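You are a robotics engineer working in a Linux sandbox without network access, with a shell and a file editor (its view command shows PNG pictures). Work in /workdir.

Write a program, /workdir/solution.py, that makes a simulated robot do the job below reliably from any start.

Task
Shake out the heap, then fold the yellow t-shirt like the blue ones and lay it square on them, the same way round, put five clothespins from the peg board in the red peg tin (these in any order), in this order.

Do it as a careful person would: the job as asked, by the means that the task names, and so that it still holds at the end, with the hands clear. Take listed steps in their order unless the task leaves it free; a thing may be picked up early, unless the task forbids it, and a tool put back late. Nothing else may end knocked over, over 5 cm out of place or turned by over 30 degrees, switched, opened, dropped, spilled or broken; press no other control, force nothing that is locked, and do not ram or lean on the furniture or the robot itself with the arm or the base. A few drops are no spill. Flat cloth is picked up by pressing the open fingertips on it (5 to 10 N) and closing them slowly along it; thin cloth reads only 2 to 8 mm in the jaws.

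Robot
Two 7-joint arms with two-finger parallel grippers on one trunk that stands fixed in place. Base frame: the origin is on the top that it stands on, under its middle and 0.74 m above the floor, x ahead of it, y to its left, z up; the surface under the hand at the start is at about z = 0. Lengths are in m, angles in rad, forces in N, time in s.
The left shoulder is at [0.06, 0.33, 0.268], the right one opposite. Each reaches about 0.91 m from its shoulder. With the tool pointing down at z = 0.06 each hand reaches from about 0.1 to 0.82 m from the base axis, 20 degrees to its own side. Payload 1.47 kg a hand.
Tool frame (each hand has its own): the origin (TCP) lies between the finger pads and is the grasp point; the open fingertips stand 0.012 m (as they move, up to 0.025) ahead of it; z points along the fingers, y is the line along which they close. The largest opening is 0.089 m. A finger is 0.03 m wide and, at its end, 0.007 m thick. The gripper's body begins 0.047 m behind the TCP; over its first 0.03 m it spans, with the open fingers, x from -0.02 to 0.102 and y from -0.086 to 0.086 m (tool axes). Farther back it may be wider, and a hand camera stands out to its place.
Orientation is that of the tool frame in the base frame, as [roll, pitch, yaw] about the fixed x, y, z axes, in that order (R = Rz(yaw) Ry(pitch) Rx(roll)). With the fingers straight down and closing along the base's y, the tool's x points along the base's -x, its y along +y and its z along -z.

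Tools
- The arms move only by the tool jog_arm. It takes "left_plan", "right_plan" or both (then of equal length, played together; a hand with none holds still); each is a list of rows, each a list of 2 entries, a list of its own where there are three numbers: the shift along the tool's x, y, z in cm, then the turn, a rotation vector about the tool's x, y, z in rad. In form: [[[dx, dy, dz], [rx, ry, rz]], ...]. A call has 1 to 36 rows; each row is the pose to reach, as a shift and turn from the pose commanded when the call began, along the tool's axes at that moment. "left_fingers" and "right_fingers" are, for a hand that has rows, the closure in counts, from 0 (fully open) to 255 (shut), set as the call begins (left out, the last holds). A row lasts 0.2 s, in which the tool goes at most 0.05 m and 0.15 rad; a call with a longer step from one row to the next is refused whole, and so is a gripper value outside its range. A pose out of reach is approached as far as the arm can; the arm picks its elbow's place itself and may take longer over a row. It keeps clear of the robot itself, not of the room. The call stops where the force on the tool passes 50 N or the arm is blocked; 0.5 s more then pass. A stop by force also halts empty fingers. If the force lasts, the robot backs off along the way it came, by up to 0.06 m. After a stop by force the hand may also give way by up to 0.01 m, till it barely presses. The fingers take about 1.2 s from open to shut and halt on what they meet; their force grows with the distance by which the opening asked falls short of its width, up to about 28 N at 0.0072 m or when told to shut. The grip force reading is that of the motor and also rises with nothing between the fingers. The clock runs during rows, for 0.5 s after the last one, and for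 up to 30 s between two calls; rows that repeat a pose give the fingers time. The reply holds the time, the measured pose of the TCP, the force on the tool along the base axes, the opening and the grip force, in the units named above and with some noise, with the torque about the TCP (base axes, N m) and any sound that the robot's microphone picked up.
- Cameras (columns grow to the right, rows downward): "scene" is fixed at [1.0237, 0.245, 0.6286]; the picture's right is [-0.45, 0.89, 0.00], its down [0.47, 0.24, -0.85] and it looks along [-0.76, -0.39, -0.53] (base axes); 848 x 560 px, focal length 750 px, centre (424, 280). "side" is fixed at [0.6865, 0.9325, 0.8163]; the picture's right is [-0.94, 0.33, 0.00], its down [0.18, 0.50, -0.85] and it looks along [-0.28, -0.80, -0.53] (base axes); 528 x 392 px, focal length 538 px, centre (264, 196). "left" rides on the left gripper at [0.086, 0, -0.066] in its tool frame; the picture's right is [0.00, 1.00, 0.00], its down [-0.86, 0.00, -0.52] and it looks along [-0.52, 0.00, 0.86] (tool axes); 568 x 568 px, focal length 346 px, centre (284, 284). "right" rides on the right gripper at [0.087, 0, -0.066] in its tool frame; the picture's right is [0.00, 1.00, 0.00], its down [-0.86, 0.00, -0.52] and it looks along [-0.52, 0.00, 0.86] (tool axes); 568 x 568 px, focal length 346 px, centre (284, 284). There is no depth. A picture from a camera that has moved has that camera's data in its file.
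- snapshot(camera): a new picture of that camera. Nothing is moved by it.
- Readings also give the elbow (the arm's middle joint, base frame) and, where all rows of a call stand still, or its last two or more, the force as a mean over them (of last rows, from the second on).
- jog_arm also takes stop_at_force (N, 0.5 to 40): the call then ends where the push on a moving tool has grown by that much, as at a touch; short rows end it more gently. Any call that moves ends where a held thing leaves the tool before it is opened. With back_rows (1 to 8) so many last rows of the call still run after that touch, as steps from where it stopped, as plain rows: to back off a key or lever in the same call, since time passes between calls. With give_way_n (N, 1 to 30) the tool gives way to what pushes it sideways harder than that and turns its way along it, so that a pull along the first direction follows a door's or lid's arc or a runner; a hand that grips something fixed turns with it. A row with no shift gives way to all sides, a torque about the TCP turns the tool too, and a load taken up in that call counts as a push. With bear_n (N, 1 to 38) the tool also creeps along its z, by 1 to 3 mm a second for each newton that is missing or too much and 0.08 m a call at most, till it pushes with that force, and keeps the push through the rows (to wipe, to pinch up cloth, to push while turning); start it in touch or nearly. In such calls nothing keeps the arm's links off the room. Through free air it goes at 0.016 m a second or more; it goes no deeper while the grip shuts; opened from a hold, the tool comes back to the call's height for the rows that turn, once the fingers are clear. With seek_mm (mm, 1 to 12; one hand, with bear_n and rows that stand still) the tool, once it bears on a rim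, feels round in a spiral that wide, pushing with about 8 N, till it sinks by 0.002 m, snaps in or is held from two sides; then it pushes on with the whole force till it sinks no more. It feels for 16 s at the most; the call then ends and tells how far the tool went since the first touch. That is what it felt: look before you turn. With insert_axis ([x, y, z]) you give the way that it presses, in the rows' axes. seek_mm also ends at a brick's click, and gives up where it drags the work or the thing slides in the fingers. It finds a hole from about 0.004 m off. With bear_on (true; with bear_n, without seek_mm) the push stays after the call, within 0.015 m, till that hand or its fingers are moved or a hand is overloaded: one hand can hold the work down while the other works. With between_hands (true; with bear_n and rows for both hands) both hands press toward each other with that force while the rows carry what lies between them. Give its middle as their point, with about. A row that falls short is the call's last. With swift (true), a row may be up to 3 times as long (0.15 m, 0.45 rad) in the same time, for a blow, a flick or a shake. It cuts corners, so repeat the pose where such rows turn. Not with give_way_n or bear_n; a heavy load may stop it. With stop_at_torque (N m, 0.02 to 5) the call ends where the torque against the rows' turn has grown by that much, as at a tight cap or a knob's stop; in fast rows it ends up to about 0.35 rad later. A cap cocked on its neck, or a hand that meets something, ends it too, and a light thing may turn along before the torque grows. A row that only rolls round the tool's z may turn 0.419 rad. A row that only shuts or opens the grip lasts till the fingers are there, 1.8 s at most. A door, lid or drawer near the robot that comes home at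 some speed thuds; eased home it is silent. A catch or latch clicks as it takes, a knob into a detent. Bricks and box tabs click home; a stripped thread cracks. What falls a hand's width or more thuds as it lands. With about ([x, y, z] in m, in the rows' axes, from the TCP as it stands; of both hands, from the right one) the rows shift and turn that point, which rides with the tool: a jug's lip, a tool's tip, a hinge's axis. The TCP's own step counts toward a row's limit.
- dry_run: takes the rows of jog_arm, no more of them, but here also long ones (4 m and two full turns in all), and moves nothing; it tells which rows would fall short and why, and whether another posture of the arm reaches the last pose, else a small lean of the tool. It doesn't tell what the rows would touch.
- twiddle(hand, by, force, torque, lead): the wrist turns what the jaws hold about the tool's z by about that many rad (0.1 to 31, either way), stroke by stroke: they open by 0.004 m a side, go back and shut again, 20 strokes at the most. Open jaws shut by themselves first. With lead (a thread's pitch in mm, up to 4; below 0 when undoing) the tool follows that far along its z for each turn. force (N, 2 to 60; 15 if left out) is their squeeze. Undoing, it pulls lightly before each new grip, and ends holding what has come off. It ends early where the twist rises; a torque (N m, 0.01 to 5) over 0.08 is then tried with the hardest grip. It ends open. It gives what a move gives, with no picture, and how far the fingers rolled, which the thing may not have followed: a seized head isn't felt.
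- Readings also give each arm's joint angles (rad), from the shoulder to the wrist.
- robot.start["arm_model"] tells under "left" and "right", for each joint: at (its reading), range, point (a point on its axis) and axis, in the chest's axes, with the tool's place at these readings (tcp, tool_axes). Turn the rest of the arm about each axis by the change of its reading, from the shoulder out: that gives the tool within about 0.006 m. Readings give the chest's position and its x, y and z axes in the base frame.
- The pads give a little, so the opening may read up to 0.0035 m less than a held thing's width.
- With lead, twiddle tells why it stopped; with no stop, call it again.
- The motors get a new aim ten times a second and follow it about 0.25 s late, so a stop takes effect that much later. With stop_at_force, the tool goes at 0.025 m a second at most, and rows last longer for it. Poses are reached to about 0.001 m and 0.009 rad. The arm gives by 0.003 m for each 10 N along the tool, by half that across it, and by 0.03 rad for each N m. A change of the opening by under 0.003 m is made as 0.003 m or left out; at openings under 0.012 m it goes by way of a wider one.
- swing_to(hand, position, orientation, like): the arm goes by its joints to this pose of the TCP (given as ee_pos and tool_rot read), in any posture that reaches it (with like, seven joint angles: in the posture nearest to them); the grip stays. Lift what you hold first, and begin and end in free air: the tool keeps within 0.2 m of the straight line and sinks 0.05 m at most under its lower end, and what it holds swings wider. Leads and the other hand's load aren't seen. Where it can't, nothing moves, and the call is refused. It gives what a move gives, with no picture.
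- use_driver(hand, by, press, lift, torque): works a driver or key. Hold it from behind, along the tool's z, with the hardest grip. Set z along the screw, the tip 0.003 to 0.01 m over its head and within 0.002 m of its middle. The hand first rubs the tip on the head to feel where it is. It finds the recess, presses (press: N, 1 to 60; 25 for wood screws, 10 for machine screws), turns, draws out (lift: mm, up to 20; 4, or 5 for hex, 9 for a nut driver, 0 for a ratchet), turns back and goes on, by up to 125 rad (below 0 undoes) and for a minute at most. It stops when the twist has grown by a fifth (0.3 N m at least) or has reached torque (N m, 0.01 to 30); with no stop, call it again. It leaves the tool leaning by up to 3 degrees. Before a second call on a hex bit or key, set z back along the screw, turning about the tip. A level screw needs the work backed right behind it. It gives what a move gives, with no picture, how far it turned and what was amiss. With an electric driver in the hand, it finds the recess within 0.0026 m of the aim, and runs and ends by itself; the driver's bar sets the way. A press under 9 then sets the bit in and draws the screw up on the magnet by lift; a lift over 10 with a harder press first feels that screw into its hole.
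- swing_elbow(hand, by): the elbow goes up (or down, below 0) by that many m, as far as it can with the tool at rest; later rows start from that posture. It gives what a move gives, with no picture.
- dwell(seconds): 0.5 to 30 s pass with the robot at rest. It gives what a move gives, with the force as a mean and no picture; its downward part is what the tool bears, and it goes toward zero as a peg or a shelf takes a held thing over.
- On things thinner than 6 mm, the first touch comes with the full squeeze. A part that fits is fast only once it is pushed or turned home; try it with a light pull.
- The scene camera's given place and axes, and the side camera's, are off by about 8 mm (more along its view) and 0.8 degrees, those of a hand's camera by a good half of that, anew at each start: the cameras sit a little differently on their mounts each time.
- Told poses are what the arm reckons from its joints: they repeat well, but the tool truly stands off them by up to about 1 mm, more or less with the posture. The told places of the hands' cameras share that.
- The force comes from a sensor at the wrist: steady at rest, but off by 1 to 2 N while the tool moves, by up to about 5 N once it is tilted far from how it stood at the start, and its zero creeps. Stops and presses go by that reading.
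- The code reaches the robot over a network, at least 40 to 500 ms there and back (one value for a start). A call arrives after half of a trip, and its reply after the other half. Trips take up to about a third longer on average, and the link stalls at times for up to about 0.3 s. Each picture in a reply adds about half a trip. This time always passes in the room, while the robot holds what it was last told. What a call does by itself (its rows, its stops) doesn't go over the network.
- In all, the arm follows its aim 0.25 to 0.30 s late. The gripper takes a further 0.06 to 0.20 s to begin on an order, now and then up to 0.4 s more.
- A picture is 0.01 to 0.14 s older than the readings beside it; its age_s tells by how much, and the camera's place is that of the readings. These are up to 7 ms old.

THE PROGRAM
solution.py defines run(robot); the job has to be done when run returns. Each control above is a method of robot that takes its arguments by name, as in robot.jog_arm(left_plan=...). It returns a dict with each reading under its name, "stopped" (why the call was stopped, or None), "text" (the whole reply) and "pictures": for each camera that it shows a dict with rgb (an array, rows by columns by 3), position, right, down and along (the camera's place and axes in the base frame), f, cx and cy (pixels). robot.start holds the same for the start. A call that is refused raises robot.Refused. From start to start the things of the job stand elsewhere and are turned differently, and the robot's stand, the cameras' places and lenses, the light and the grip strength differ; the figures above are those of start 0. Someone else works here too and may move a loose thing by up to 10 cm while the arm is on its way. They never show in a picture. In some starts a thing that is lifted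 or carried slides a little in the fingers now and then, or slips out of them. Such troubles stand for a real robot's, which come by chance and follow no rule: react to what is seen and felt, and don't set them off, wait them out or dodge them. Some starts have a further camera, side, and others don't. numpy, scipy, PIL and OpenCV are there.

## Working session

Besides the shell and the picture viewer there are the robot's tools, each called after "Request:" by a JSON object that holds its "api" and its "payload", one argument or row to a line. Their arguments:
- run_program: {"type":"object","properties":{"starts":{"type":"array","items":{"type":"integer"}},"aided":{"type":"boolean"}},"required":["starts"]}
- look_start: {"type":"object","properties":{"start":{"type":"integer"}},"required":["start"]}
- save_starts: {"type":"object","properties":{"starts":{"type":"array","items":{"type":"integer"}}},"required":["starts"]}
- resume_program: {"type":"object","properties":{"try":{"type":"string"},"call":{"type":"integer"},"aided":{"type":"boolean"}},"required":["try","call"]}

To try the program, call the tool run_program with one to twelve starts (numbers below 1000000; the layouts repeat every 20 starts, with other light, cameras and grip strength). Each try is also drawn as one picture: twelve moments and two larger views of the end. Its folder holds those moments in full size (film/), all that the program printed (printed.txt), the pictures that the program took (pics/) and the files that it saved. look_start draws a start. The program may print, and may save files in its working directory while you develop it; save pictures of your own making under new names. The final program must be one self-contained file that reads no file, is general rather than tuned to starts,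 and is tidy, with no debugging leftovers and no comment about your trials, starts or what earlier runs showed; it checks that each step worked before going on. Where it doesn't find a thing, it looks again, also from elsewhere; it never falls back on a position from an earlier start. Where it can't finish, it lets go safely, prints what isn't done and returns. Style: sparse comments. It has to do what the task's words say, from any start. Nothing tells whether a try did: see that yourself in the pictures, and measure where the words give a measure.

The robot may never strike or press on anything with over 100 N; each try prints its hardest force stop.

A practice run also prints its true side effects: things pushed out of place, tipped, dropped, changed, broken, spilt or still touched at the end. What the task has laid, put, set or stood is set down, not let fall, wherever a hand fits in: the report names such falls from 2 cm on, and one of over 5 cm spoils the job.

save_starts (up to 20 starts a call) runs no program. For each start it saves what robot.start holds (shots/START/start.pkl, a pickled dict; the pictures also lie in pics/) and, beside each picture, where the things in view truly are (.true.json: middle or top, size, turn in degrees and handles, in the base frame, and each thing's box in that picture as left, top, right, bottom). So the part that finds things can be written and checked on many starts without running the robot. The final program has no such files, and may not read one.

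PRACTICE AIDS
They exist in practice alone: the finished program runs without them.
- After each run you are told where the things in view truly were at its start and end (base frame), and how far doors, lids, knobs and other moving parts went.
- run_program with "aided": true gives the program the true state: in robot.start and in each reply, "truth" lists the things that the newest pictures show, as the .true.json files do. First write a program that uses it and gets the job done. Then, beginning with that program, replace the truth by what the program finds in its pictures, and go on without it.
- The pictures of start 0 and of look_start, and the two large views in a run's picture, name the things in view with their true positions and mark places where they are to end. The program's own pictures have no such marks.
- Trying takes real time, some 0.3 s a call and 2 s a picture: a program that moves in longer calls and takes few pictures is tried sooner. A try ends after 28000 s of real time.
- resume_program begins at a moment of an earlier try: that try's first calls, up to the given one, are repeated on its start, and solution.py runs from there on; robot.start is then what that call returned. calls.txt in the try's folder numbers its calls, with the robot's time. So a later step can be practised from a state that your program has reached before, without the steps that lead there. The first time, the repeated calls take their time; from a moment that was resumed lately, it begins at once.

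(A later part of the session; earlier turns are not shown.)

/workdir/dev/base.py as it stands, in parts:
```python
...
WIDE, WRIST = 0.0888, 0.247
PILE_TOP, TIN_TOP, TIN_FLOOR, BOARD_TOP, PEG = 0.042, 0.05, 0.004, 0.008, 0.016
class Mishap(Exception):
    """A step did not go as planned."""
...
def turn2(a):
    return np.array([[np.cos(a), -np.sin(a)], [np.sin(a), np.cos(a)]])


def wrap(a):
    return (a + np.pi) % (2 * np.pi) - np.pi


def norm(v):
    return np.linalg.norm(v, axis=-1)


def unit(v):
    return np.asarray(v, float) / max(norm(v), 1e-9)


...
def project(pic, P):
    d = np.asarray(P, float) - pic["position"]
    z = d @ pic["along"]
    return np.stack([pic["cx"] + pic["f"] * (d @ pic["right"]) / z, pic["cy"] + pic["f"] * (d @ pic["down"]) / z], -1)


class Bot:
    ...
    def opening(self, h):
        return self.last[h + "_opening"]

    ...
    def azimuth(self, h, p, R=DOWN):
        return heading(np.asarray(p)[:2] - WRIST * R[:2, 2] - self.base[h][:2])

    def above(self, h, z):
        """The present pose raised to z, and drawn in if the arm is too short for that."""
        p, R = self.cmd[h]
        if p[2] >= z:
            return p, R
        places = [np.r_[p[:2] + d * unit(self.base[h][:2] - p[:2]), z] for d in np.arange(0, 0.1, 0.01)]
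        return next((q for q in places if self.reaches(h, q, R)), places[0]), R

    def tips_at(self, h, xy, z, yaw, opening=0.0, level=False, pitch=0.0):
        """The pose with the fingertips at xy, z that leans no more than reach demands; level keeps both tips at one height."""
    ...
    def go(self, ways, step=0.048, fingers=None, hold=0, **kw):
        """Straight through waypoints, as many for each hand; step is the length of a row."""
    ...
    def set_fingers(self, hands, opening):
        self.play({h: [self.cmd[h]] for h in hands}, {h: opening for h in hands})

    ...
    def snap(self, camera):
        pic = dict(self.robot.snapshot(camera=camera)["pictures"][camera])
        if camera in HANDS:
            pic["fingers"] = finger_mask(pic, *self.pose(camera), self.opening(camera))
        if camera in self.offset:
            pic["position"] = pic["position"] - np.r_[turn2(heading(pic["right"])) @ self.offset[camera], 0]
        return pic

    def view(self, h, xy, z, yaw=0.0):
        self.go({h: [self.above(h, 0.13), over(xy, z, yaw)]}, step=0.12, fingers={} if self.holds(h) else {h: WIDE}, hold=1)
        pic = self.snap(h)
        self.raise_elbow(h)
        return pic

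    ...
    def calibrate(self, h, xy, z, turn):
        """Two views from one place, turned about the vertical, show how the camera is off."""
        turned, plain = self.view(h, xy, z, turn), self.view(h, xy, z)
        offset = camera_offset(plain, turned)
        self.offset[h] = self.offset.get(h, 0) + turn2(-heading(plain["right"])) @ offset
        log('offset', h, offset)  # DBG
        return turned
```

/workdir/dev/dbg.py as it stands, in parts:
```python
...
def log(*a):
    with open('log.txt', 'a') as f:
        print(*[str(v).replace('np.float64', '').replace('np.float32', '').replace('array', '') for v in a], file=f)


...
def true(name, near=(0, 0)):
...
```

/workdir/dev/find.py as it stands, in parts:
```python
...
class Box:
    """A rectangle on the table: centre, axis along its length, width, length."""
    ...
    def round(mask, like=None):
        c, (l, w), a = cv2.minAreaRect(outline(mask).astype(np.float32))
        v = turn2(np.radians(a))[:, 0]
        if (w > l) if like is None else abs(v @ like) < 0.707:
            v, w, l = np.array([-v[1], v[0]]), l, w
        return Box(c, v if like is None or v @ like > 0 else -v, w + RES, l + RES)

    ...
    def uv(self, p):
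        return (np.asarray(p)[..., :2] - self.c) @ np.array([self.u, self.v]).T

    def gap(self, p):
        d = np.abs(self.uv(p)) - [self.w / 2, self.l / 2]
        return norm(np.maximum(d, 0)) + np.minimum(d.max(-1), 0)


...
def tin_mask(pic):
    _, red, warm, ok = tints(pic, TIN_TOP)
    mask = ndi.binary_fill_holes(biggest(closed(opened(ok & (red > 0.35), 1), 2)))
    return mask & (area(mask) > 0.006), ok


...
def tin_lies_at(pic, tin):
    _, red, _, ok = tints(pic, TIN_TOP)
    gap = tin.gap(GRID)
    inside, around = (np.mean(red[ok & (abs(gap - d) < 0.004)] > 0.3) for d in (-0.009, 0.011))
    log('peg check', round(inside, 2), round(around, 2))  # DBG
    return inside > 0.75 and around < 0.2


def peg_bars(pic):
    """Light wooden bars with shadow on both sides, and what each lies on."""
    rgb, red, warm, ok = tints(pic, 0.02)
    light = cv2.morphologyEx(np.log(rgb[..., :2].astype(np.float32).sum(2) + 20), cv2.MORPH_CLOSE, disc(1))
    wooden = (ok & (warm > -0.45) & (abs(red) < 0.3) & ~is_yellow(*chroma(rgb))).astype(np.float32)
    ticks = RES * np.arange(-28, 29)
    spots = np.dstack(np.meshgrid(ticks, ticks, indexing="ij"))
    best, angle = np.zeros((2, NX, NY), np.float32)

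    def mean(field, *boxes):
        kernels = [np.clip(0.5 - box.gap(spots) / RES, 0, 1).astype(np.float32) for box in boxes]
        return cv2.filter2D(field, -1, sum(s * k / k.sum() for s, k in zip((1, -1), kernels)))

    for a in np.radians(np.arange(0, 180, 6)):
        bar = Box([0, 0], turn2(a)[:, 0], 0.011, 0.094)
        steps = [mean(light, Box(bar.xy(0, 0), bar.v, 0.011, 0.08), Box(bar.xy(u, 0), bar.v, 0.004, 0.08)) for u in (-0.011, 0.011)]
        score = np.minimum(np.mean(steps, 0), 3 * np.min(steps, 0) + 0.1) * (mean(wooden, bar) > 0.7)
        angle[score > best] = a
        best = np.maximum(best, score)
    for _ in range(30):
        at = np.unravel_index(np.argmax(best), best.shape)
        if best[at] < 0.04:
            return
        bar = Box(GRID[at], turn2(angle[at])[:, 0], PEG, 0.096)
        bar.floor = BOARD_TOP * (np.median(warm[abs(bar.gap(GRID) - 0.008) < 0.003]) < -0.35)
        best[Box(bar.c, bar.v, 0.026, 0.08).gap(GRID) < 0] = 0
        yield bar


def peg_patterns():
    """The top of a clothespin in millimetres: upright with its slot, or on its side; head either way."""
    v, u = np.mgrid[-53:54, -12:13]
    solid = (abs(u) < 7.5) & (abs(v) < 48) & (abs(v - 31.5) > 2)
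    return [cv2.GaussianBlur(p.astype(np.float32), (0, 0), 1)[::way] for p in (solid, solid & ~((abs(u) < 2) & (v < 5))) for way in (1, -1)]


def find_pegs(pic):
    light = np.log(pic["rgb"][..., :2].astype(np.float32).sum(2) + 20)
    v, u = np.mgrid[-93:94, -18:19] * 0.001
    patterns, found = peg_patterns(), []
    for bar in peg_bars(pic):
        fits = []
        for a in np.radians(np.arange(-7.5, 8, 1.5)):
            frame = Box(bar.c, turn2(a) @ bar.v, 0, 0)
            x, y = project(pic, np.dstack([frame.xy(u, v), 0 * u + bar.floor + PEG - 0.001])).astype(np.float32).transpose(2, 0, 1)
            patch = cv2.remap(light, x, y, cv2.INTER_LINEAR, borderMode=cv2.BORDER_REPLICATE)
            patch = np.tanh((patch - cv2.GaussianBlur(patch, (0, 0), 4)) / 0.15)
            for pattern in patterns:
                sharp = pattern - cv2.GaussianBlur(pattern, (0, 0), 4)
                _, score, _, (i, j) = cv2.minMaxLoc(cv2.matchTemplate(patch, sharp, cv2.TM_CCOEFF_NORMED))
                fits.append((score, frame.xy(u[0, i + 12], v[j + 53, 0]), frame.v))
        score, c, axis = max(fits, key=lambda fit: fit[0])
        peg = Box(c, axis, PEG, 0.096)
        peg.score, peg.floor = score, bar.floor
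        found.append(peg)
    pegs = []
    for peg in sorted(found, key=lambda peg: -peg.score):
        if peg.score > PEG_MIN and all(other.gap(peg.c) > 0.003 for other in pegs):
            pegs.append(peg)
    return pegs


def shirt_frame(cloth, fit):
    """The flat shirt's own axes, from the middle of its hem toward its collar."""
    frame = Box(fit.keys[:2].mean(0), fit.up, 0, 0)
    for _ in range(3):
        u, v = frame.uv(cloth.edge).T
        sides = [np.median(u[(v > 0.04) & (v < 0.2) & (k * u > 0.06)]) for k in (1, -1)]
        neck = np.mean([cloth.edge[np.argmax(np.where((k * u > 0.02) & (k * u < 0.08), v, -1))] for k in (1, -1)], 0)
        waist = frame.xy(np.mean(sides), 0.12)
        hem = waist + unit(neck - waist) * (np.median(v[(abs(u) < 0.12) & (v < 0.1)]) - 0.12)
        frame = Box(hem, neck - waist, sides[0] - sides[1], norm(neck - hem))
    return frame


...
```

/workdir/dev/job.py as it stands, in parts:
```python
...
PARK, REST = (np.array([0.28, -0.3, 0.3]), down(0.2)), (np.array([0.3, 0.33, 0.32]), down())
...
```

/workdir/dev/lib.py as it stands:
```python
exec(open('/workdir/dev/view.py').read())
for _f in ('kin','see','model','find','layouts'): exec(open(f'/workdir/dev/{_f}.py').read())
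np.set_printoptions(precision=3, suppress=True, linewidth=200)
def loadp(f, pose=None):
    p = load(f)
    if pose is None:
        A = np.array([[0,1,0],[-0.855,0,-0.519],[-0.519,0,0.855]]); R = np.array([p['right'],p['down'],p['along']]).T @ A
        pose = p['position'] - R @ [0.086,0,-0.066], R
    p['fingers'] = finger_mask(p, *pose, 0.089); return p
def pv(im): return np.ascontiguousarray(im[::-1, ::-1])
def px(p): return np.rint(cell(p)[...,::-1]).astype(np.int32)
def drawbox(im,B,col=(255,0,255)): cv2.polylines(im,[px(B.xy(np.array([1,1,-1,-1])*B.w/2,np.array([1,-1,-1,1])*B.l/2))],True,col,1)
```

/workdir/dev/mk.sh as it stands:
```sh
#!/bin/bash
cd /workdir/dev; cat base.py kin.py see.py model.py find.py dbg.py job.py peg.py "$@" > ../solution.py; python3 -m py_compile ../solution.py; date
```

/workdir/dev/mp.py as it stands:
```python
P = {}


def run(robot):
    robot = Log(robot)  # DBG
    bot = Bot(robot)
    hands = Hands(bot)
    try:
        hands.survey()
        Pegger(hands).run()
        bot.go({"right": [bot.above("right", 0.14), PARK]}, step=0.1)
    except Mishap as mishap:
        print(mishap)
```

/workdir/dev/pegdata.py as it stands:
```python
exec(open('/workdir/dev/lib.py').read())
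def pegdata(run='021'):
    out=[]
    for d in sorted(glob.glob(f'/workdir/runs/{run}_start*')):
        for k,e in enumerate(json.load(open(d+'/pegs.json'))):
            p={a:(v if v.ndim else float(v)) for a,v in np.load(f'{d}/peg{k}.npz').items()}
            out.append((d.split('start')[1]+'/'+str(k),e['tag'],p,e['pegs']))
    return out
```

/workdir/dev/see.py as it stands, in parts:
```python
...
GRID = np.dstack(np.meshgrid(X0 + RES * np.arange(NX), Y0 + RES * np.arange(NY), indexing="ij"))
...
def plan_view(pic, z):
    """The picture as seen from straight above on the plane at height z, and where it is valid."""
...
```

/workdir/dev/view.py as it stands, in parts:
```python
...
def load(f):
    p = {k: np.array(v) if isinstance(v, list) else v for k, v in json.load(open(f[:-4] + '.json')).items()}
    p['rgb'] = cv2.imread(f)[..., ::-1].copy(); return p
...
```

View /workdir/tmp/a.png

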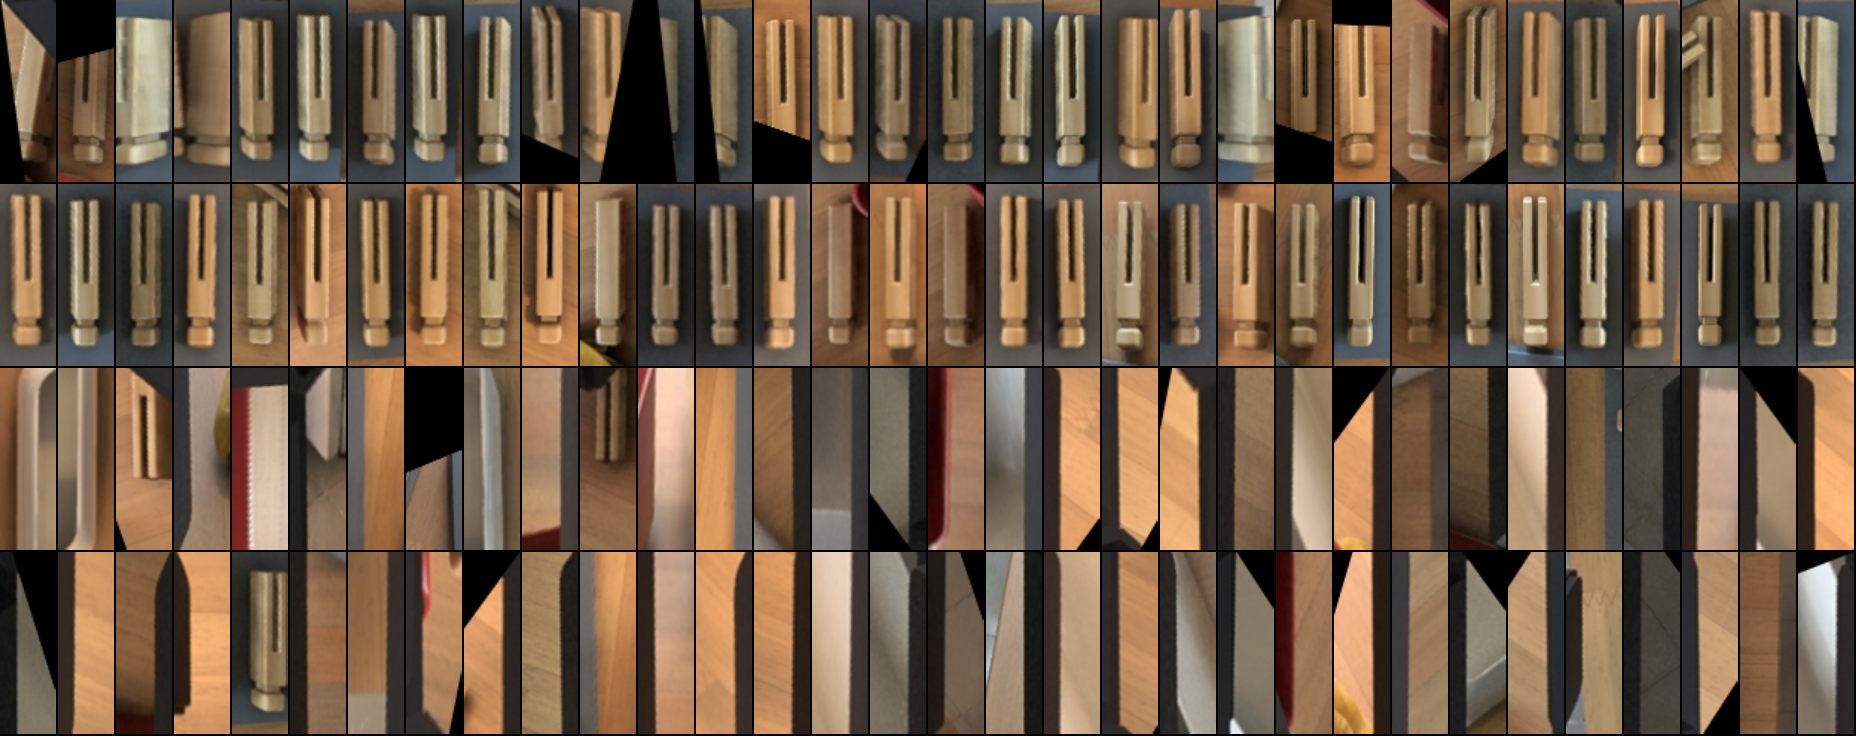

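```bash
cd /workdir/dev; cat > /tmp/t3.py <<'E'
exec(open('/workdir/dev/lib.py').read())
import pickle
C=pickle.load(open('/tmp/cands.pkl','rb'))
def neck(c):
    L=np.log(c[6][...,:2].astype(np.float32).sum(2)+20)[:,18-5:18+6].mean(1)
    L=ndi.uniform_filter1d(L,2)
    k=60+27+np.argmin(L[60+27:60+37])
    return min(L[k-8:k].max(),L[k:k+9].max())-L[k]
T=np.array([(c[3],neck(c),c[5]) for c in C if c[2]]); F=np.array([(c[3],neck(c),c[5]) for c in C if not c[2]])
print(T[np.argsort(T[:,1])][:16].T); print(F[np.argsort(-F[:,1])][:24].T)
for s,n in ((0.5,0.08),(0.55,0.08),(0.6,0.08),(0.55,0.06),(0.55,0.1)):
    print(s,n,((T[:,0]>s)&(T[:,1]>n))[T[:,2]<0.8].mean(),[(c[0],round(c[3],2),round(float(neck(c)),2),round(c[5],1)) for c in C if not c[2] and c[3]>s and neck(c)>n and c[5]<0.8])
E
python3 /tmp/t3.py | sed 's/np.float64//g'
```

```text
[[0.588 0.674 0.618 0.602 0.611 0.617 0.784 0.359 0.836 0.807 0.71  0.803 0.769 0.676 0.499 0.81 ]
 [0.    0.    0.    0.013 0.021 0.149 0.152 0.195 0.208 0.21  0.223 0.225 0.231 0.242 0.248 0.249]
 [0.953 0.181 0.277 0.801 0.766 0.926 0.465 0.852 0.404 0.401 0.8   0.246 0.229 1.058 1.443 0.349]]
[[0.402 0.35  0.408 0.402 0.326 0.519 0.311 0.302 0.354 0.31  0.432 0.565 0.308 0.388 0.548 0.45  0.399 0.515 0.444 0.583 0.328 0.412 0.449 0.319]
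 [0.912 0.678 0.635 0.617 0.606 0.573 0.537 0.504 0.484 0.456 0.441 0.441 0.402 0.39  0.364 0.328 0.324 0.294 0.294 0.291 0.288 0.272 0.268 0.263]
 [0.609 0.999 0.79  0.848 0.875 0.944 0.328 0.784 1.317 0.676 1.554 1.36  0.518 0.113 1.744 1.606 0.955 0.6   0.63  0.687 0.237 1.131 0.533 0.358]]
0.5 0.08 0.96875 [('13/2', 0.58, 0.29, (0.7)), ('4/5', 0.52, 0.29, (0.6))]
0.55 0.08 0.9609375 [('13/2', 0.58, 0.29, (0.7))]
0.6 0.08 0.9296875 []
0.55 0.06 0.9609375 [('0/0', 0.56, 0.07, (0.7)), ('0/1', 0.57, 0.07, (0.7)), ('10/0', 0.56, 0.07, (0.4)), ('10/2', 0.57, 0.07, (0.7)), ('13/2', 0.58, 0.29, (0.7))]
0.55 0.1 0.9609375 [('13/2', 0.58, 0.29, (0.7))]
```

```bash
cd /workdir/dev; python3 - <<'E'
s=open('find.py').read()
a=s.index('def find_pegs'); b=s.index('def shirt_frame')
new='''def match_peg(pic, bar):
    """The clothespin that lies about where this bar does, if there is one."""
    light = np.log(pic["rgb"][..., :2].astype(np.float32).sum(2) + 20)
    v, u = np.mgrid[-93:94, -22:23] * 0.001
    patterns, fits = peg_patterns(), []
    for a in np.radians(np.arange(-7.5, 8, 1.5)):
        frame = Box(bar.c, turn2(a) @ bar.v, 0, 0)
        x, y = project(pic, np.dstack([frame.xy(u, v), 0 * u + bar.floor + PEG - 0.001])).astype(np.float32).transpose(2, 0, 1)
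        patch = cv2.remap(light, x, y, cv2.INTER_LINEAR, borderMode=cv2.BORDER_REPLICATE)
        sharp = np.tanh((patch - cv2.GaussianBlur(patch, (0, 0), 4)) / 0.15)
        for way, pattern in patterns:
            _, score, _, (i, j) = cv2.minMaxLoc(cv2.matchTemplate(sharp, pattern[::way], cv2.TM_CCOEFF_NORMED))
            fits.append((score, frame.xy(u[0, i + 12], v[j + 53, 0]), frame.v, patch[j:j + 107, i + 7:i + 18].mean(1)[::way]))
    score, centre, axis, spine = max(fits, key=lambda fit: fit[0])
    neck = 80 + np.argmin(spine[80:90])
    if score < 0.53 or min(spine[neck - 8:neck].max(), spine[neck:neck + 9].max()) - spine[neck] < 0.15:
        return None
    peg = Box(centre, axis, PEG, 0.096)
    peg.score, peg.floor = score, bar.floor
    return peg


def find_pegs(pic):
    pegs = []
    for peg in sorted(filter(None, (match_peg(pic, bar) for bar in peg_bars(pic))), key=lambda peg: -peg.score):
        if norm(peg.c - pic["position"][:2]) < 0.7 * pic["position"][2] and all(other.gap(peg.c) > 0.003 for other in pegs):
            pegs.append(peg)
    return pegs


'''
s=s[:a]+new+s[b:]
a=s.index('def peg_patterns'); b=s.index('def match_peg')
s=s[:a]+'''def peg_patterns():
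    """The top of a clothespin in millimetres, with its neck: on its side, or upright with its slot; head either way."""
    v, u = np.mgrid[-53:54, -12:13]
    solid = (abs(u) < 7.5) & (abs(v) < 48) & (abs(v - 31.5) > 2)
    shapes = [cv2.GaussianBlur(shape.astype(np.float32), (0, 0), 1) for shape in (solid, solid & ((abs(u) > 1) | (v > 4)))]
    return [(way, shape - cv2.GaussianBlur(shape, (0, 0), 4)) for shape in shapes for way in (1, -1)]


'''+s[b:]
s=s.replace("return inside > 0.75 and around < 0.2","return inside > 0.45 and around < 0.15")
s=s.replace("    for _ in range(30):\n        at =","    for _ in range(24):\n        at =")
open('find.py','w').write(s)
E
cat > peg.py <<'E'


class Pegger:
    """Puts the clothespins in the tin with the right hand."""
    PLACES = ((0.58, -0.24), (0.58, -0.06), (0.36, -0.06), (0.38, -0.3), (0.58, -0.38), (0.22, -0.06), (0.42, 0.14))
    # Across the tin, turn, height: three side by side, then two on top of them.
    SLOTS = ((-0.015, 0, 0.001), (0.015, 0, 0.001), (0, 0, 0.014), (-0.015, 0.4, 0.017), (0.015, 0.4, 0.017))

    def __init__(self, bot):
        self.bot, self.tin, self.held = bot, None, None
        self.placed = self.misses = 0

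    def run(self):
        b, pegs = self.bot, []
        b.go({"left": [b.above("left", 0.2), REST]}, step=0.1)
        b.calibrate("right", self.PLACES[0], 0.36, np.pi / 2)
        for _ in range(18):
            try:
                self.find_tin()
                pegs = pegs or self.find_pegs()
                if not pegs:
                    break
                self.put(self.pick(pegs.pop(self.misses // 2 % len(pegs))))
                self.placed, self.misses = self.placed + 1, 0
            except Mishap as mishap:
                log('MISHAP', mishap)  # DBG
                pegs, self.misses = [], self.misses + 1
                self.recover()
        else:
            raise Mishap("a clothespin could not be put in the tin")
        if self.placed < len(self.SLOTS):
            raise Mishap(f"only {self.placed} clothespins were put in the tin, and no more were found")

    def find_tin(self):
        places = ([self.tin.c] if self.tin else []) + list(self.PLACES[2:] + self.PLACES[:2])
        for _ in range(10):
            xy = places.pop(0)
            pic = self.bot.view("right", xy, 0.36)
            tin, mask = find_tin(pic), tin_mask(pic)[0]
            if tin and norm(tin.c - xy) < 0.035:
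                log('peg tin', tin.c, round(np.degrees(tin.yaw), 1), round(tin.w, 3), round(tin.l, 3), true('red peg tin'))  # DBG
                self.tin = tin
                return
            places = ([GRID[mask].mean(0)] if mask.any() else []) + places + [xy]
        raise Mishap("the tin was not found")

    def find_pegs(self):
        for xy in self.PLACES[:1 if self.placed >= len(self.SLOTS) else None]:
            pegs = [peg for peg in find_pegs(self.bot.view("right", xy, 0.38)) if self.tin.gap(peg.c) > 0]
            log('peg seen', [(p.c, round(np.degrees(p.yaw)), round(p.score, 2), p.floor) for p in pegs])  # DBG
            if pegs:
                return sorted(pegs, key=lambda peg: norm(peg.c - self.tin.c))
        return []

    def pose(self, xy, z, yaw):
        az = self.bot.azimuth("right", xy)
        return self.bot.tips_at("right", xy, z, az + wrap(2 * (yaw - az)) / 2, PEG, True)

    def lower(self, xy, z, yaw):
        """Go down gently; gives the height at which the fingertips came to rest."""
        b = self.bot
        goal = self.pose(xy, z, yaw)
        b.go({"right": [goal]}, step=0.005, stop_at_force=5)
        return z + b.pose("right")[0][2] - goal[0][2]

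    def pick(self, peg):
        """Take a clothespin across its middle, or after a miss nearer an end; gives how far from the middle."""
        b, h = self.bot, "right"
        b.go({h: [b.above(h, 0.13), self.pose(peg.c, 0.12, peg.yaw)]}, step=0.1, fingers={h: WIDE}, hold=1)
        peg = match_peg(b.snap(h), peg)
        if not peg:
            raise Mishap("the clothespin is gone from its place")
        log('peg pick', peg.c, round(np.degrees(peg.yaw)), round(peg.score, 2), peg.floor, true('clothespin', peg.c))  # DBG
        along = (0, 0, 0.018, -0.018)[self.misses % 4]
        xy = peg.c + along * unit(b.cmd[h][1][:2, 0])
        b.go({h: [self.pose(xy, z, peg.yaw) for z in (0.07, peg.floor + 0.022)]}, step=0.025, fingers={h: 0.028 if self.misses > 1 else 0.036})
        if self.lower(xy, peg.floor + 0.003, peg.yaw) > peg.floor + 0.012:
            raise Mishap("a finger met something beside the clothespin")
        b.set_fingers([h], 0)
        if not 0.008 < b.opening(h) < 0.021:
            raise Mishap("the grip missed the clothespin")
        self.held = peg
        b.go({h: [self.pose(xy, 0.085, peg.yaw)]}, step=0.025)
        return along

    def put(self, along):
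        b, h = self.bot, "right"
        across, turn, height = self.SLOTS[min(self.placed, len(self.SLOTS) - 1)]
        for _ in range(4):
            yaw = self.tin.yaw % np.pi + turn
            xy = self.tin.c + across * turn2(yaw)[:, 1]
            xy = xy + along * unit(self.pose(xy, 0, yaw)[1][:2, 0])
            b.go({h: [self.pose(xy, z, yaw) for z in (0.085, TIN_TOP + 0.015)]}, hold=1)
            if tin_lies_at(b.snap(h), self.tin) and self.lower(xy, TIN_FLOOR + height + 0.003, yaw) < TIN_TOP - 0.006:
                break
            self.find_tin()
        else:
            raise Mishap("the clothespin would not go into the tin")
        log('peg put', self.placed, b.cmd[h][0], 'opening', b.opening(h))  # DBG
        if b.opening(h) < 0.008:
            raise Mishap("the clothespin slipped")
        self.let_go()

    def let_go(self):
        b, h = self.bot, "right"
        b.set_fingers([h], max(b.opening(h), PEG) + 0.009)
        b.go({h: [b.above(h, 0.12)]}, step=0.025)
        self.held = None

    def recover(self):
        """After a mishap: put back what is still held, open, and rise."""
        b, h, peg = self.bot, "right", self.held
        if peg and b.opening(h) > 0.008:
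            b.go({h: [b.above(h, 0.11)] + [self.pose(peg.c, z, peg.yaw) for z in (0.085, 0.03)]})
            self.lower(peg.c, peg.floor + 0.003, peg.yaw)
        self.let_go()
E
sed -i 's/Pegger(hands)/Pegger(bot)/' mp.py
cat > /tmp/t.py <<'E'
exec(open('/workdir/dev/pegdata.py').read())
import time
D=pegdata(); T=[];F=[]
t0=time.time()
for n,t,p,g in D:
    ps=find_pegs(p); ok=plan_view(p,0.02)[1]
    s=''
    used=set()
    for c,y in g:
        B=Box(c[:2],turn2(np.radians(y))[:,0],0.02,0.1)
        vis=ok[B.gap(GRID)<0].mean()
        m=[q for q in ps if norm(q.c-c[:2])<0.014 and abs(wrap(2*(q.yaw-B.yaw)))<0.4]
        for q in m: used.add(id(q))
        d=norm(p['position'][:2]-c[:2])/p['position'][2]
        if vis>0.97 and d<0.68:
            if not m: print(n,'MISS',c,d)
            if m: T.append((t=='close',m[0].score,c[2]>0.012,*B.uv(m[0].c),np.degrees(wrap(2*(m[0].yaw-B.yaw))/2),d,(m[0].floor>0)==(c[2]>0.012)))
    f=[q for q in ps if id(q) not in used]
    if f: print(n,t,'F',[(round(q.score,2),q.c) for q in f])
T=np.array(T,float); print(len(T),(time.time()-t0)/len(D))
for k in (0,1): print(np.percentile(abs(T[T[:,0]==k]),[0,50,90,100],axis=0))
E
python3 /tmp/t.py; ./mk.sh mp.py
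```

```text
0/3 MISS [0.544, -0.109, 0.008] 0.5511296480476352
13/2 MISS [0.66, -0.238, 0.016] 0.6053712615557023
13/2 over F [(0.58, array([ 0.668, -0.267]))]
16/2 MISS [0.665, -0.246, 0.016] 0.6538205151295727
16/2 over F [(0.65, array([ 0.647, -0.251]))]
4/5 close F [(0.53, array([ 0.628, -0.074]))]
110 2.9933650195598602
[[0.    0.557 0.    0.    0.    0.    0.056 0.   ]
 [0.    0.825 1.    0.001 0.002 0.5   0.294 1.   ]
 [0.    0.865 1.    0.005 0.005 1.5   0.459 1.   ]
 [0.    0.902 1.    0.007 0.012 3.    0.66  1.   ]]
[[1.    0.658 0.    0.    0.    0.    0.205 0.   ]
 [1.    0.824 0.    0.001 0.002 0.5   0.41  1.   ]
 [1.    0.867 1.    0.002 0.005 1.    0.465 1.   ]
 [1.    0.881 1.    0.003 0.006 1.5   0.499 1.   ]]
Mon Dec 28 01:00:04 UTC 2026
```

```bash
cd /workdir/dev; python3 - <<'E'
s=open('find.py').read()
s=s.replace('< 0.7 * pic["position"][2] and','< 0.58 * pic["position"][2] and')
open('find.py','w').write(s)
s=open('peg.py').read()
s=s.replace("""        b, pegs = self.bot, []
""","""        b, pegs, peg = self.bot, [], None
""")
s=s.replace("""                pegs = pegs or self.find_pegs()
""","""                pegs = pegs or self.find_pegs([peg.c] if self.misses and peg else [])
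""")
s=s.replace("""                self.put(self.pick(pegs.pop(self.misses // 2 % len(pegs))))
""","""                peg = pegs.pop(self.misses // 2 % len(pegs))
                self.put(self.pick(peg))
""")
s=s.replace("""    def find_pegs(self):
        for xy in self.PLACES[:1 if self.placed >= len(self.SLOTS) else None]:
""","""    def find_pegs(self, first):
        for xy in first + list(self.PLACES[:1 if self.placed >= len(self.SLOTS) else None]):
""")
open('peg.py','w').write(s)
E
./mk.sh mp.py
```

```text
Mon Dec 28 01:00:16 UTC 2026
```

Request:
{"api": "run_program", "payload": {
  "starts": [0,4,9,10,31,32,35,37],
  "aided": true
}}

```text
start 0: the program ran to its end; ended at 162 s after 87 calls; force stops 0; side effects: none; picture: runs/022_start0/film.png
truly, at the start (base frame, m): yellow t-shirt middle [0.427, 0.139, 0.035], its own corners (two of the hem, then the upper outer ends) [[0.383, 0.147, 0.001], [0.433, 0.167, 0.002], [0.543, 0.149, 0.001], [0.387, 0.082, 0.001]], the middle of its top edge [0.457, 0.14, 0.057], 18% lying open; clothespin middle [0.554, -0.382, 0.016], turned 0.0 degrees; peg tin top [0.247, -0.099, 0.004], turned 90.0 degrees; clothespin middle [0.556, -0.335, 0.016], turned -174.0 degrees; clothespin middle [0.541, -0.195, 0.016], turned -172.0 degrees; clothespin middle [0.549, -0.288, 0.016], turned 5.0 degrees; clothespin middle [0.551, -0.241, 0.016], turned -179.0 degrees; washing tub middle [0.304, -0.313, 0.035], turned -1.0 degrees; peg board middle [0.551, -0.288, 0.004], turned -176.0 degrees; red peg tin middle [0.247, -0.099, 0.025], turned 90.0 degrees
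truly, at the end (base frame, m): yellow t-shirt middle [0.427, 0.139, 0.035], its own corners (two of the hem, then the upper outer ends) [[0.383, 0.147, 0.001], [0.433, 0.167, 0.002], [0.543, 0.149, 0.001], [0.387, 0.082, 0.001]], the middle of its top edge [0.457, 0.14, 0.057], 18% lying open; clothespin middle [0.27, -0.096, 0.012], turned -91.0 degrees; peg tin top [0.247, -0.099, 0.004], turned 90.0 degrees; clothespin middle [0.228, -0.096, 0.012], turned -91.0 degrees; clothespin middle [0.246, -0.095, 0.012], turned 88.0 degrees; clothespin middle [0.261, -0.091, 0.028], turned -67.0 degrees; clothespin middle [0.234, -0.104, 0.028], turned 112.0 degrees; washing tub middle [0.304, -0.313, 0.035], turned -1.0 degrees; red peg tin middle [0.247, -0.099, 0.025], turned 90.0 degrees; folded blue t-shirt middle [0.474, 0.533, 0.031], turned 95.0 degrees; peg board middle [0.551, -0.288, 0.004], turned -176.0 degrees; folded blue t-shirt middle [0.472, 0.538, 0.01], turned 92.0 degrees

start 4: the program ran to its end; ended at 150 s after 86 calls; force stops 0; side effects: none; picture: runs/022_start4/film.png
truly, at the start (base frame, m): yellow t-shirt middle [0.531, 0.143, 0.032], its own corners (two of the hem, then the upper outer ends) [[0.535, 0.064, 0.001], [0.527, 0.136, 0.001], [0.629, 0.192, 0.001], [0.454, 0.088, 0.001]], the middle of its top edge [0.554, 0.227, 0.006], 20% lying open; clothespin middle [0.639, -0.215, 0.016], turned -7.0 degrees; peg tin top [0.326, -0.129, 0.004], turned 84.0 degrees; clothespin middle [0.636, -0.262, 0.016], turned 174.0 degrees; clothespin middle [0.624, -0.308, 0.016], turned -12.0 degrees; clothespin middle [0.65, -0.121, 0.016], turned 176.0 degrees; clothespin middle [0.651, -0.169, 0.016], turned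 169.0 degrees; washing tub middle [0.392, -0.312, 0.035], turned -1.0 degrees; red peg tin middle [0.326, -0.129, 0.025], turned 84.0 degrees; peg board middle [0.641, -0.215, 0.004], turned 172.0 degrees
truly, at the end (base frame, m): yellow t-shirt middle [0.531, 0.143, 0.032], its own corners (two of the hem, then the upper outer ends) [[0.535, 0.064, 0.001], [0.527, 0.136, 0.001], [0.629, 0.192, 0.001], [0.454, 0.088, 0.001]], the middle of its top edge [0.554, 0.227, 0.006], 20% lying open; clothespin middle [0.349, -0.13, 0.012], turned -95.0 degrees; peg tin top [0.326, -0.129, 0.004], turned 84.0 degrees; clothespin middle [0.308, -0.126, 0.012], turned -94.0 degrees; clothespin middle [0.324, -0.133, 0.012], turned 86.0 degrees; clothespin middle [0.338, -0.122, 0.028], turned -70.0 degrees; clothespin middle [0.313, -0.137, 0.028], turned 108.0 degrees; washing tub middle [0.392, -0.312, 0.035], turned -1.0 degrees; red peg tin middle [0.326, -0.129, 0.025], turned 84.0 degrees; folded blue t-shirt middle [0.509, 0.449, 0.031], turned 90.0 degrees; folded blue t-shirt middle [0.51, 0.458, 0.01], turned 88.0 degrees

start 9: the program ran to its end; ended at 139 s after 87 calls; force stops 0; side effects: none; picture: runs/022_start9/film.png
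truly, at the start (base frame, m): yellow t-shirt middle [0.549, 0.137, 0.032], its own corners (two of the hem, then the upper outer ends) [[0.545, 0.216, 0.001], [0.553, 0.144, 0.001], [0.451, 0.088, 0.001], [0.626, 0.192, 0.001]], the middle of its top edge [0.526, 0.052, 0.006], 21% lying open; clothespin middle [0.622, -0.185, 0.016], turned -163.0 degrees; peg tin top [0.374, -0.113, 0.004], turned 89.0 degrees; clothespin middle [0.643, -0.277, 0.016], turned 14.0 degrees; clothespin middle [0.639, -0.229, 0.016], turned -170.0 degrees; clothespin middle [0.657, -0.322, 0.016], turned -165.0 degrees; clothespin middle [0.662, -0.369, 0.016], turned 9.0 degrees; washing tub middle [0.378, -0.314, 0.035], turned -1.0 degrees; peg board middle [0.645, -0.276, 0.004], turned -167.0 degrees; red peg tin middle [0.374, -0.113, 0.025], turned 89.0 degrees
truly, at the end (base frame, m): yellow t-shirt middle [0.549, 0.137, 0.032], its own corners (two of the hem, then the upper outer ends) [[0.545, 0.216, 0.001], [0.553, 0.144, 0.001], [0.451, 0.088, 0.001], [0.626, 0.192, 0.001]], the middle of its top edge [0.526, 0.052, 0.006], 21% lying open; clothespin middle [0.395, -0.113, 0.012], turned -92.0 degrees; peg tin top [0.374, -0.113, 0.004], turned 89.0 degrees; clothespin middle [0.355, -0.111, 0.012], turned -92.0 degrees; clothespin middle [0.375, -0.118, 0.015], turned 88.0 degrees; clothespin middle [0.392, -0.108, 0.031], turned -69.0 degrees; clothespin middle [0.361, -0.121, 0.031], turned 112.0 degrees; washing tub middle [0.378, -0.314, 0.035], turned -1.0 degrees; red peg tin middle [0.374, -0.113, 0.025], turned 89.0 degrees; folded blue t-shirt middle [0.504, 0.451, 0.031], turned 112.0 degrees; folded blue t-shirt middle [0.502, 0.459, 0.01], turned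 110.0 degrees

start 10: the program ran to its end; ended at 125 s after 84 calls; force stops 0; side effects: none; picture: runs/022_start10/film.png
truly, at the start (base frame, m): yellow t-shirt middle [0.553, 0.14, 0.035], its own corners (two of the hem, then the upper outer ends) [[0.597, 0.133, 0.001], [0.547, 0.113, 0.002], [0.437, 0.13, 0.001], [0.593, 0.198, 0.001]], the middle of its top edge [0.523, 0.14, 0.057], 18% lying open; clothespin middle [0.679, -0.135, 0.016], turned 163.0 degrees; peg tin top [0.363, -0.094, 0.004], turned 66.0 degrees; clothespin middle [0.634, -0.269, 0.016], turned 161.0 degrees; clothespin middle [0.647, -0.223, 0.016], turned -20.0 degrees; clothespin middle [0.669, -0.182, 0.016], turned 156.0 degrees; clothespin middle [0.611, -0.31, 0.016], turned -25.0 degrees; washing tub middle [0.346, -0.326, 0.035], turned 4.0 degrees; red peg tin middle [0.363, -0.094, 0.025], turned 66.0 degrees; folded blue t-shirt middle [0.54, 0.45, 0.031], turned 85.0 degrees; folded blue t-shirt middle [0.542, 0.463, 0.01], turned 82.0 degrees; peg board middle [0.649, -0.224, 0.004], turned 159.0 degrees
truly, at the end (base frame, m): yellow t-shirt middle [0.553, 0.14, 0.035], its own corners (two of the hem, then the upper outer ends) [[0.597, 0.133, 0.001], [0.547, 0.113, 0.002], [0.437, 0.13, 0.001], [0.593, 0.198, 0.001]], the middle of its top edge [0.523, 0.14, 0.057], 18% lying open; clothespin middle [0.383, -0.098, 0.012], turned 65.0 degrees; peg tin top [0.363, -0.094, 0.004], turned 66.0 degrees; clothespin middle [0.347, -0.081, 0.012], turned -112.0 degrees; clothespin middle [0.368, -0.091, 0.012], turned -115.0 degrees; clothespin middle [0.383, -0.09, 0.028], turned -91.0 degrees; clothespin middle [0.348, -0.09,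 0.028], turned 89.0 degrees; washing tub middle [0.346, -0.326, 0.035], turned 4.0 degrees; red peg tin middle [0.363, -0.094, 0.025], turned 66.0 degrees; folded blue t-shirt middle [0.54, 0.45, 0.031], turned 85.0 degrees; folded blue t-shirt middle [0.542, 0.463, 0.01], turned 82.0 degrees

start 31: the program ran to its end; ended at 130 s after 87 calls; force stops 0; side effects: none; picture: runs/022_start31/film.png
truly, at the start (base frame, m): yellow t-shirt middle [0.531, 0.143, 0.032], its own corners (two of the hem, then the upper outer ends) [[0.535, 0.064, 0.001], [0.527, 0.136, 0.001], [0.629, 0.192, 0.001], [0.454, 0.088, 0.001]], the middle of its top edge [0.554, 0.227, 0.006], 20% lying open; clothespin middle [0.635, -0.252, 0.016], turned 2.0 degrees; peg tin top [0.321, -0.113, 0.004], turned 105.0 degrees; clothespin middle [0.636, -0.204, 0.016], turned -172.0 degrees; clothespin middle [0.617, -0.064, 0.016], turned -170.0 degrees; clothespin middle [0.628, -0.111, 0.016], turned -177.0 degrees; clothespin middle [0.627, -0.158, 0.016], turned 7.0 degrees; washing tub middle [0.355, -0.315, 0.035], turned 0.0 degrees; red peg tin middle [0.321, -0.113, 0.025], turned 105.0 degrees; peg board middle [0.629, -0.158, 0.004], turned -174.0 degrees
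truly, at the end (base frame, m): yellow t-shirt middle [0.531, 0.143, 0.032], its own corners (two of the hem, then the upper outer ends) [[0.535, 0.064, 0.001], [0.527, 0.136, 0.001], [0.629, 0.192, 0.001], [0.454, 0.088, 0.001]], the middle of its top edge [0.554, 0.227, 0.006], 20% lying open; clothespin middle [0.345, -0.107, 0.012], turned -76.0 degrees; peg tin top [0.321, -0.113, 0.004], turned 105.0 degrees; clothespin middle [0.305, -0.118, 0.012], turned -76.0 degrees; clothespin middle [0.325, -0.112, 0.012], turned 104.0 degrees; clothespin middle [0.338, -0.1, 0.028], turned -52.0 degrees; clothespin middle [0.311, -0.122, 0.028], turned 128.0 degrees; washing tub middle [0.355, -0.315, 0.035], turned 0.0 degrees; red peg tin middle [0.321, -0.113, 0.025], turned 105.0 degrees; folded blue t-shirt middle [0.506, 0.513, 0.031], turned 91.0 degrees; folded blue t-shirt middle [0.507, 0.522, 0.01], turned 88.0 degrees

start 32: the program ran to its end; ended at 153 s after 86 calls; force stops 0; side effects: none; picture: runs/022_start32/film.png
truly, at the start (base frame, m): yellow t-shirt middle [0.549, 0.137, 0.032], its own corners (two of the hem, then the upper outer ends) [[0.545, 0.216, 0.001], [0.553, 0.144, 0.001], [0.451, 0.087, 0.001], [0.626, 0.192, 0.001]], the middle of its top edge [0.526, 0.052, 0.006], 21% lying open; clothespin middle [0.646, -0.127, 0.016], turned 166.0 degrees; peg tin top [0.348, -0.125, 0.004], turned 94.0 degrees; clothespin middle [0.632, -0.172, 0.016], turned -8.0 degrees; clothespin middle [0.612, -0.312, 0.016], turned -6.0 degrees; clothespin middle [0.613, -0.264, 0.016], turned -13.0 degrees; clothespin middle [0.628, -0.219, 0.016], turned 171.0 degrees; washing tub middle [0.368, -0.312, 0.035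], turned -1.0 degrees; red peg tin middle [0.348, -0.125, 0.025], turned 94.0 degrees; peg board middle [0.626, -0.219, 0.004], turned -10.0 degrees
truly, at the end (base frame, m): yellow t-shirt middle [0.549, 0.137, 0.032], its own corners (two of the hem, then the upper outer ends) [[0.545, 0.216, 0.001], [0.553, 0.144, 0.001], [0.451, 0.087, 0.001], [0.626, 0.192, 0.001]], the middle of its top edge [0.526, 0.052, 0.006], 21% lying open; clothespin middle [0.367, -0.125, 0.012], turned 94.0 degrees; peg tin top [0.348, -0.125, 0.004], turned 94.0 degrees; clothespin middle [0.332, -0.125, 0.012], turned -86.0 degrees; clothespin middle [0.348, -0.124, 0.012], turned -86.0 degrees; clothespin middle [0.365, -0.118, 0.028], turned 117.0 degrees; clothespin middle [0.334, -0.133, 0.028], turned 117.0 degrees; washing tub middle [0.368, -0.312, 0.035], turned -1.0 degrees; red peg tin middle [0.348, -0.125, 0.025], turned 94.0 degrees; folded blue t-shirt middle [0.52, 0.505, 0.031], turned 91.0 degrees; folded blue t-shirt middle [0.521, 0.514, 0.01], turned 88.0 degrees

start 35: the program ran to its end; ended at 130 s after 87 calls; force stops 0; side effects: none; picture: runs/022_start35/film.png
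truly, at the start (base frame, m): yellow t-shirt middle [0.553, 0.141, 0.035], its own corners (two of the hem, then the upper outer ends) [[0.597, 0.133, 0.001], [0.547, 0.113, 0.002], [0.437, 0.13, 0.001], [0.593, 0.198, 0.001]], the middle of its top edge [0.523, 0.14, 0.057], 18% lying open; clothespin middle [0.601, -0.187, 0.016], turned -179.0 degrees; peg tin top [0.332, -0.13, 0.004], turned 85.0 degrees; clothespin middle [0.59, -0.375, 0.016], turned -7.0 degrees; clothespin middle [0.597, -0.281, 0.016], turned -2.0 degrees; clothespin middle [0.605, -0.234, 0.016], turned 174.0 degrees; clothespin middle [0.599, -0.328, 0.016], turned 179.0 degrees; washing tub middle [0.346, -0.319, 0.035], turned -4.0 degrees; peg board middle [0.599, -0.281, 0.004], turned 177.0 degrees; red peg tin middle [0.332, -0.13, 0.025], turned 85.0 degrees
truly, at the end (base frame, m): yellow t-shirt middle [0.553, 0.141, 0.035], its own corners (two of the hem, then the upper outer ends) [[0.597, 0.133, 0.001], [0.547, 0.113, 0.002], [0.437, 0.13, 0.001], [0.593, 0.198, 0.001]], the middle of its top edge [0.523, 0.14, 0.057], 18% lying open; clothespin middle [0.352, -0.133, 0.012], turned -95.0 degrees; peg tin top [0.332, -0.13, 0.004], turned 85.0 degrees; clothespin middle [0.313, -0.13, 0.012], turned -95.0 degrees; clothespin middle [0.33, -0.132, 0.012], turned 86.0 degrees; clothespin middle [0.35, -0.125, 0.028], turned -72.0 degrees; clothespin middle [0.318, -0.136, 0.028], turned 108.0 degrees; washing tub middle [0.346, -0.319, 0.035], turned -4.0 degrees; red peg tin middle [0.332, -0.13, 0.025], turned 85.0 degrees; folded blue t-shirt middle [0.5, 0.558, 0.031], turned 114.0 degrees; peg board middle [0.599, -0.281, 0.004], turned 177.0 degrees; folded blue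 t-shirt middle [0.497, 0.566, 0.01], turned 111.0 degrees

start 37: the program ran to its end; ended at 158 s after 86 calls; force stops 0; side effects: none; picture: runs/022_start37/film.png
truly, at the start (base frame, m): yellow t-shirt middle [0.531, 0.143, 0.032], its own corners (two of the hem, then the upper outer ends) [[0.535, 0.064, 0.001], [0.527, 0.136, 0.001], [0.629, 0.192, 0.001], [0.454, 0.088, 0.001]], the middle of its top edge [0.554, 0.227, 0.006], 20% lying open; clothespin middle [0.637, -0.313, 0.016], turned 167.0 degrees; peg tin top [0.381, -0.133, 0.004], turned 69.0 degrees; clothespin middle [0.619, -0.357, 0.016], turned -19.0 degrees; clothespin middle [0.663, -0.223, 0.016], turned 162.0 degrees; clothespin middle [0.645, -0.267, 0.016], turned -14.0 degrees; clothespin middle [0.668, -0.176, 0.016], turned 169.0 degrees; washing tub middle [0.349, -0.328, 0.035], turned 0.0 degrees; red peg tin middle [0.381, -0.133, 0.025], turned 69.0 degrees; peg board middle [0.647, -0.267, 0.004], turned 165.0 degrees
truly, at the end (base frame, m): yellow t-shirt middle [0.531, 0.143, 0.032], its own corners (two of the hem, then the upper outer ends) [[0.535, 0.064, 0.001], [0.527, 0.136, 0.001], [0.629, 0.192, 0.001], [0.454, 0.088, 0.001]], the middle of its top edge [0.554, 0.227, 0.006], 20% lying open; clothespin middle [0.401, -0.141, 0.012], turned -111.0 degrees; peg tin top [0.381, -0.133, 0.004], turned 69.0 degrees; clothespin middle [0.363, -0.128, 0.012], turned -110.0 degrees; clothespin middle [0.381, -0.135, 0.012], turned 69.0 degrees; clothespin middle [0.401, -0.134, 0.028], turned -88.0 degrees; clothespin middle [0.366, -0.136, 0.028], turned 93.0 degrees; washing tub middle [0.349, -0.328, 0.035], turned 0.0 degrees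; red peg tin middle [0.381, -0.133, 0.025], turned 69.0 degrees; folded blue t-shirt middle [0.493, 0.473, 0.031], turned 118.0 degrees; folded blue t-shirt middle [0.491, 0.485, 0.01], turned 116.0 degrees
```

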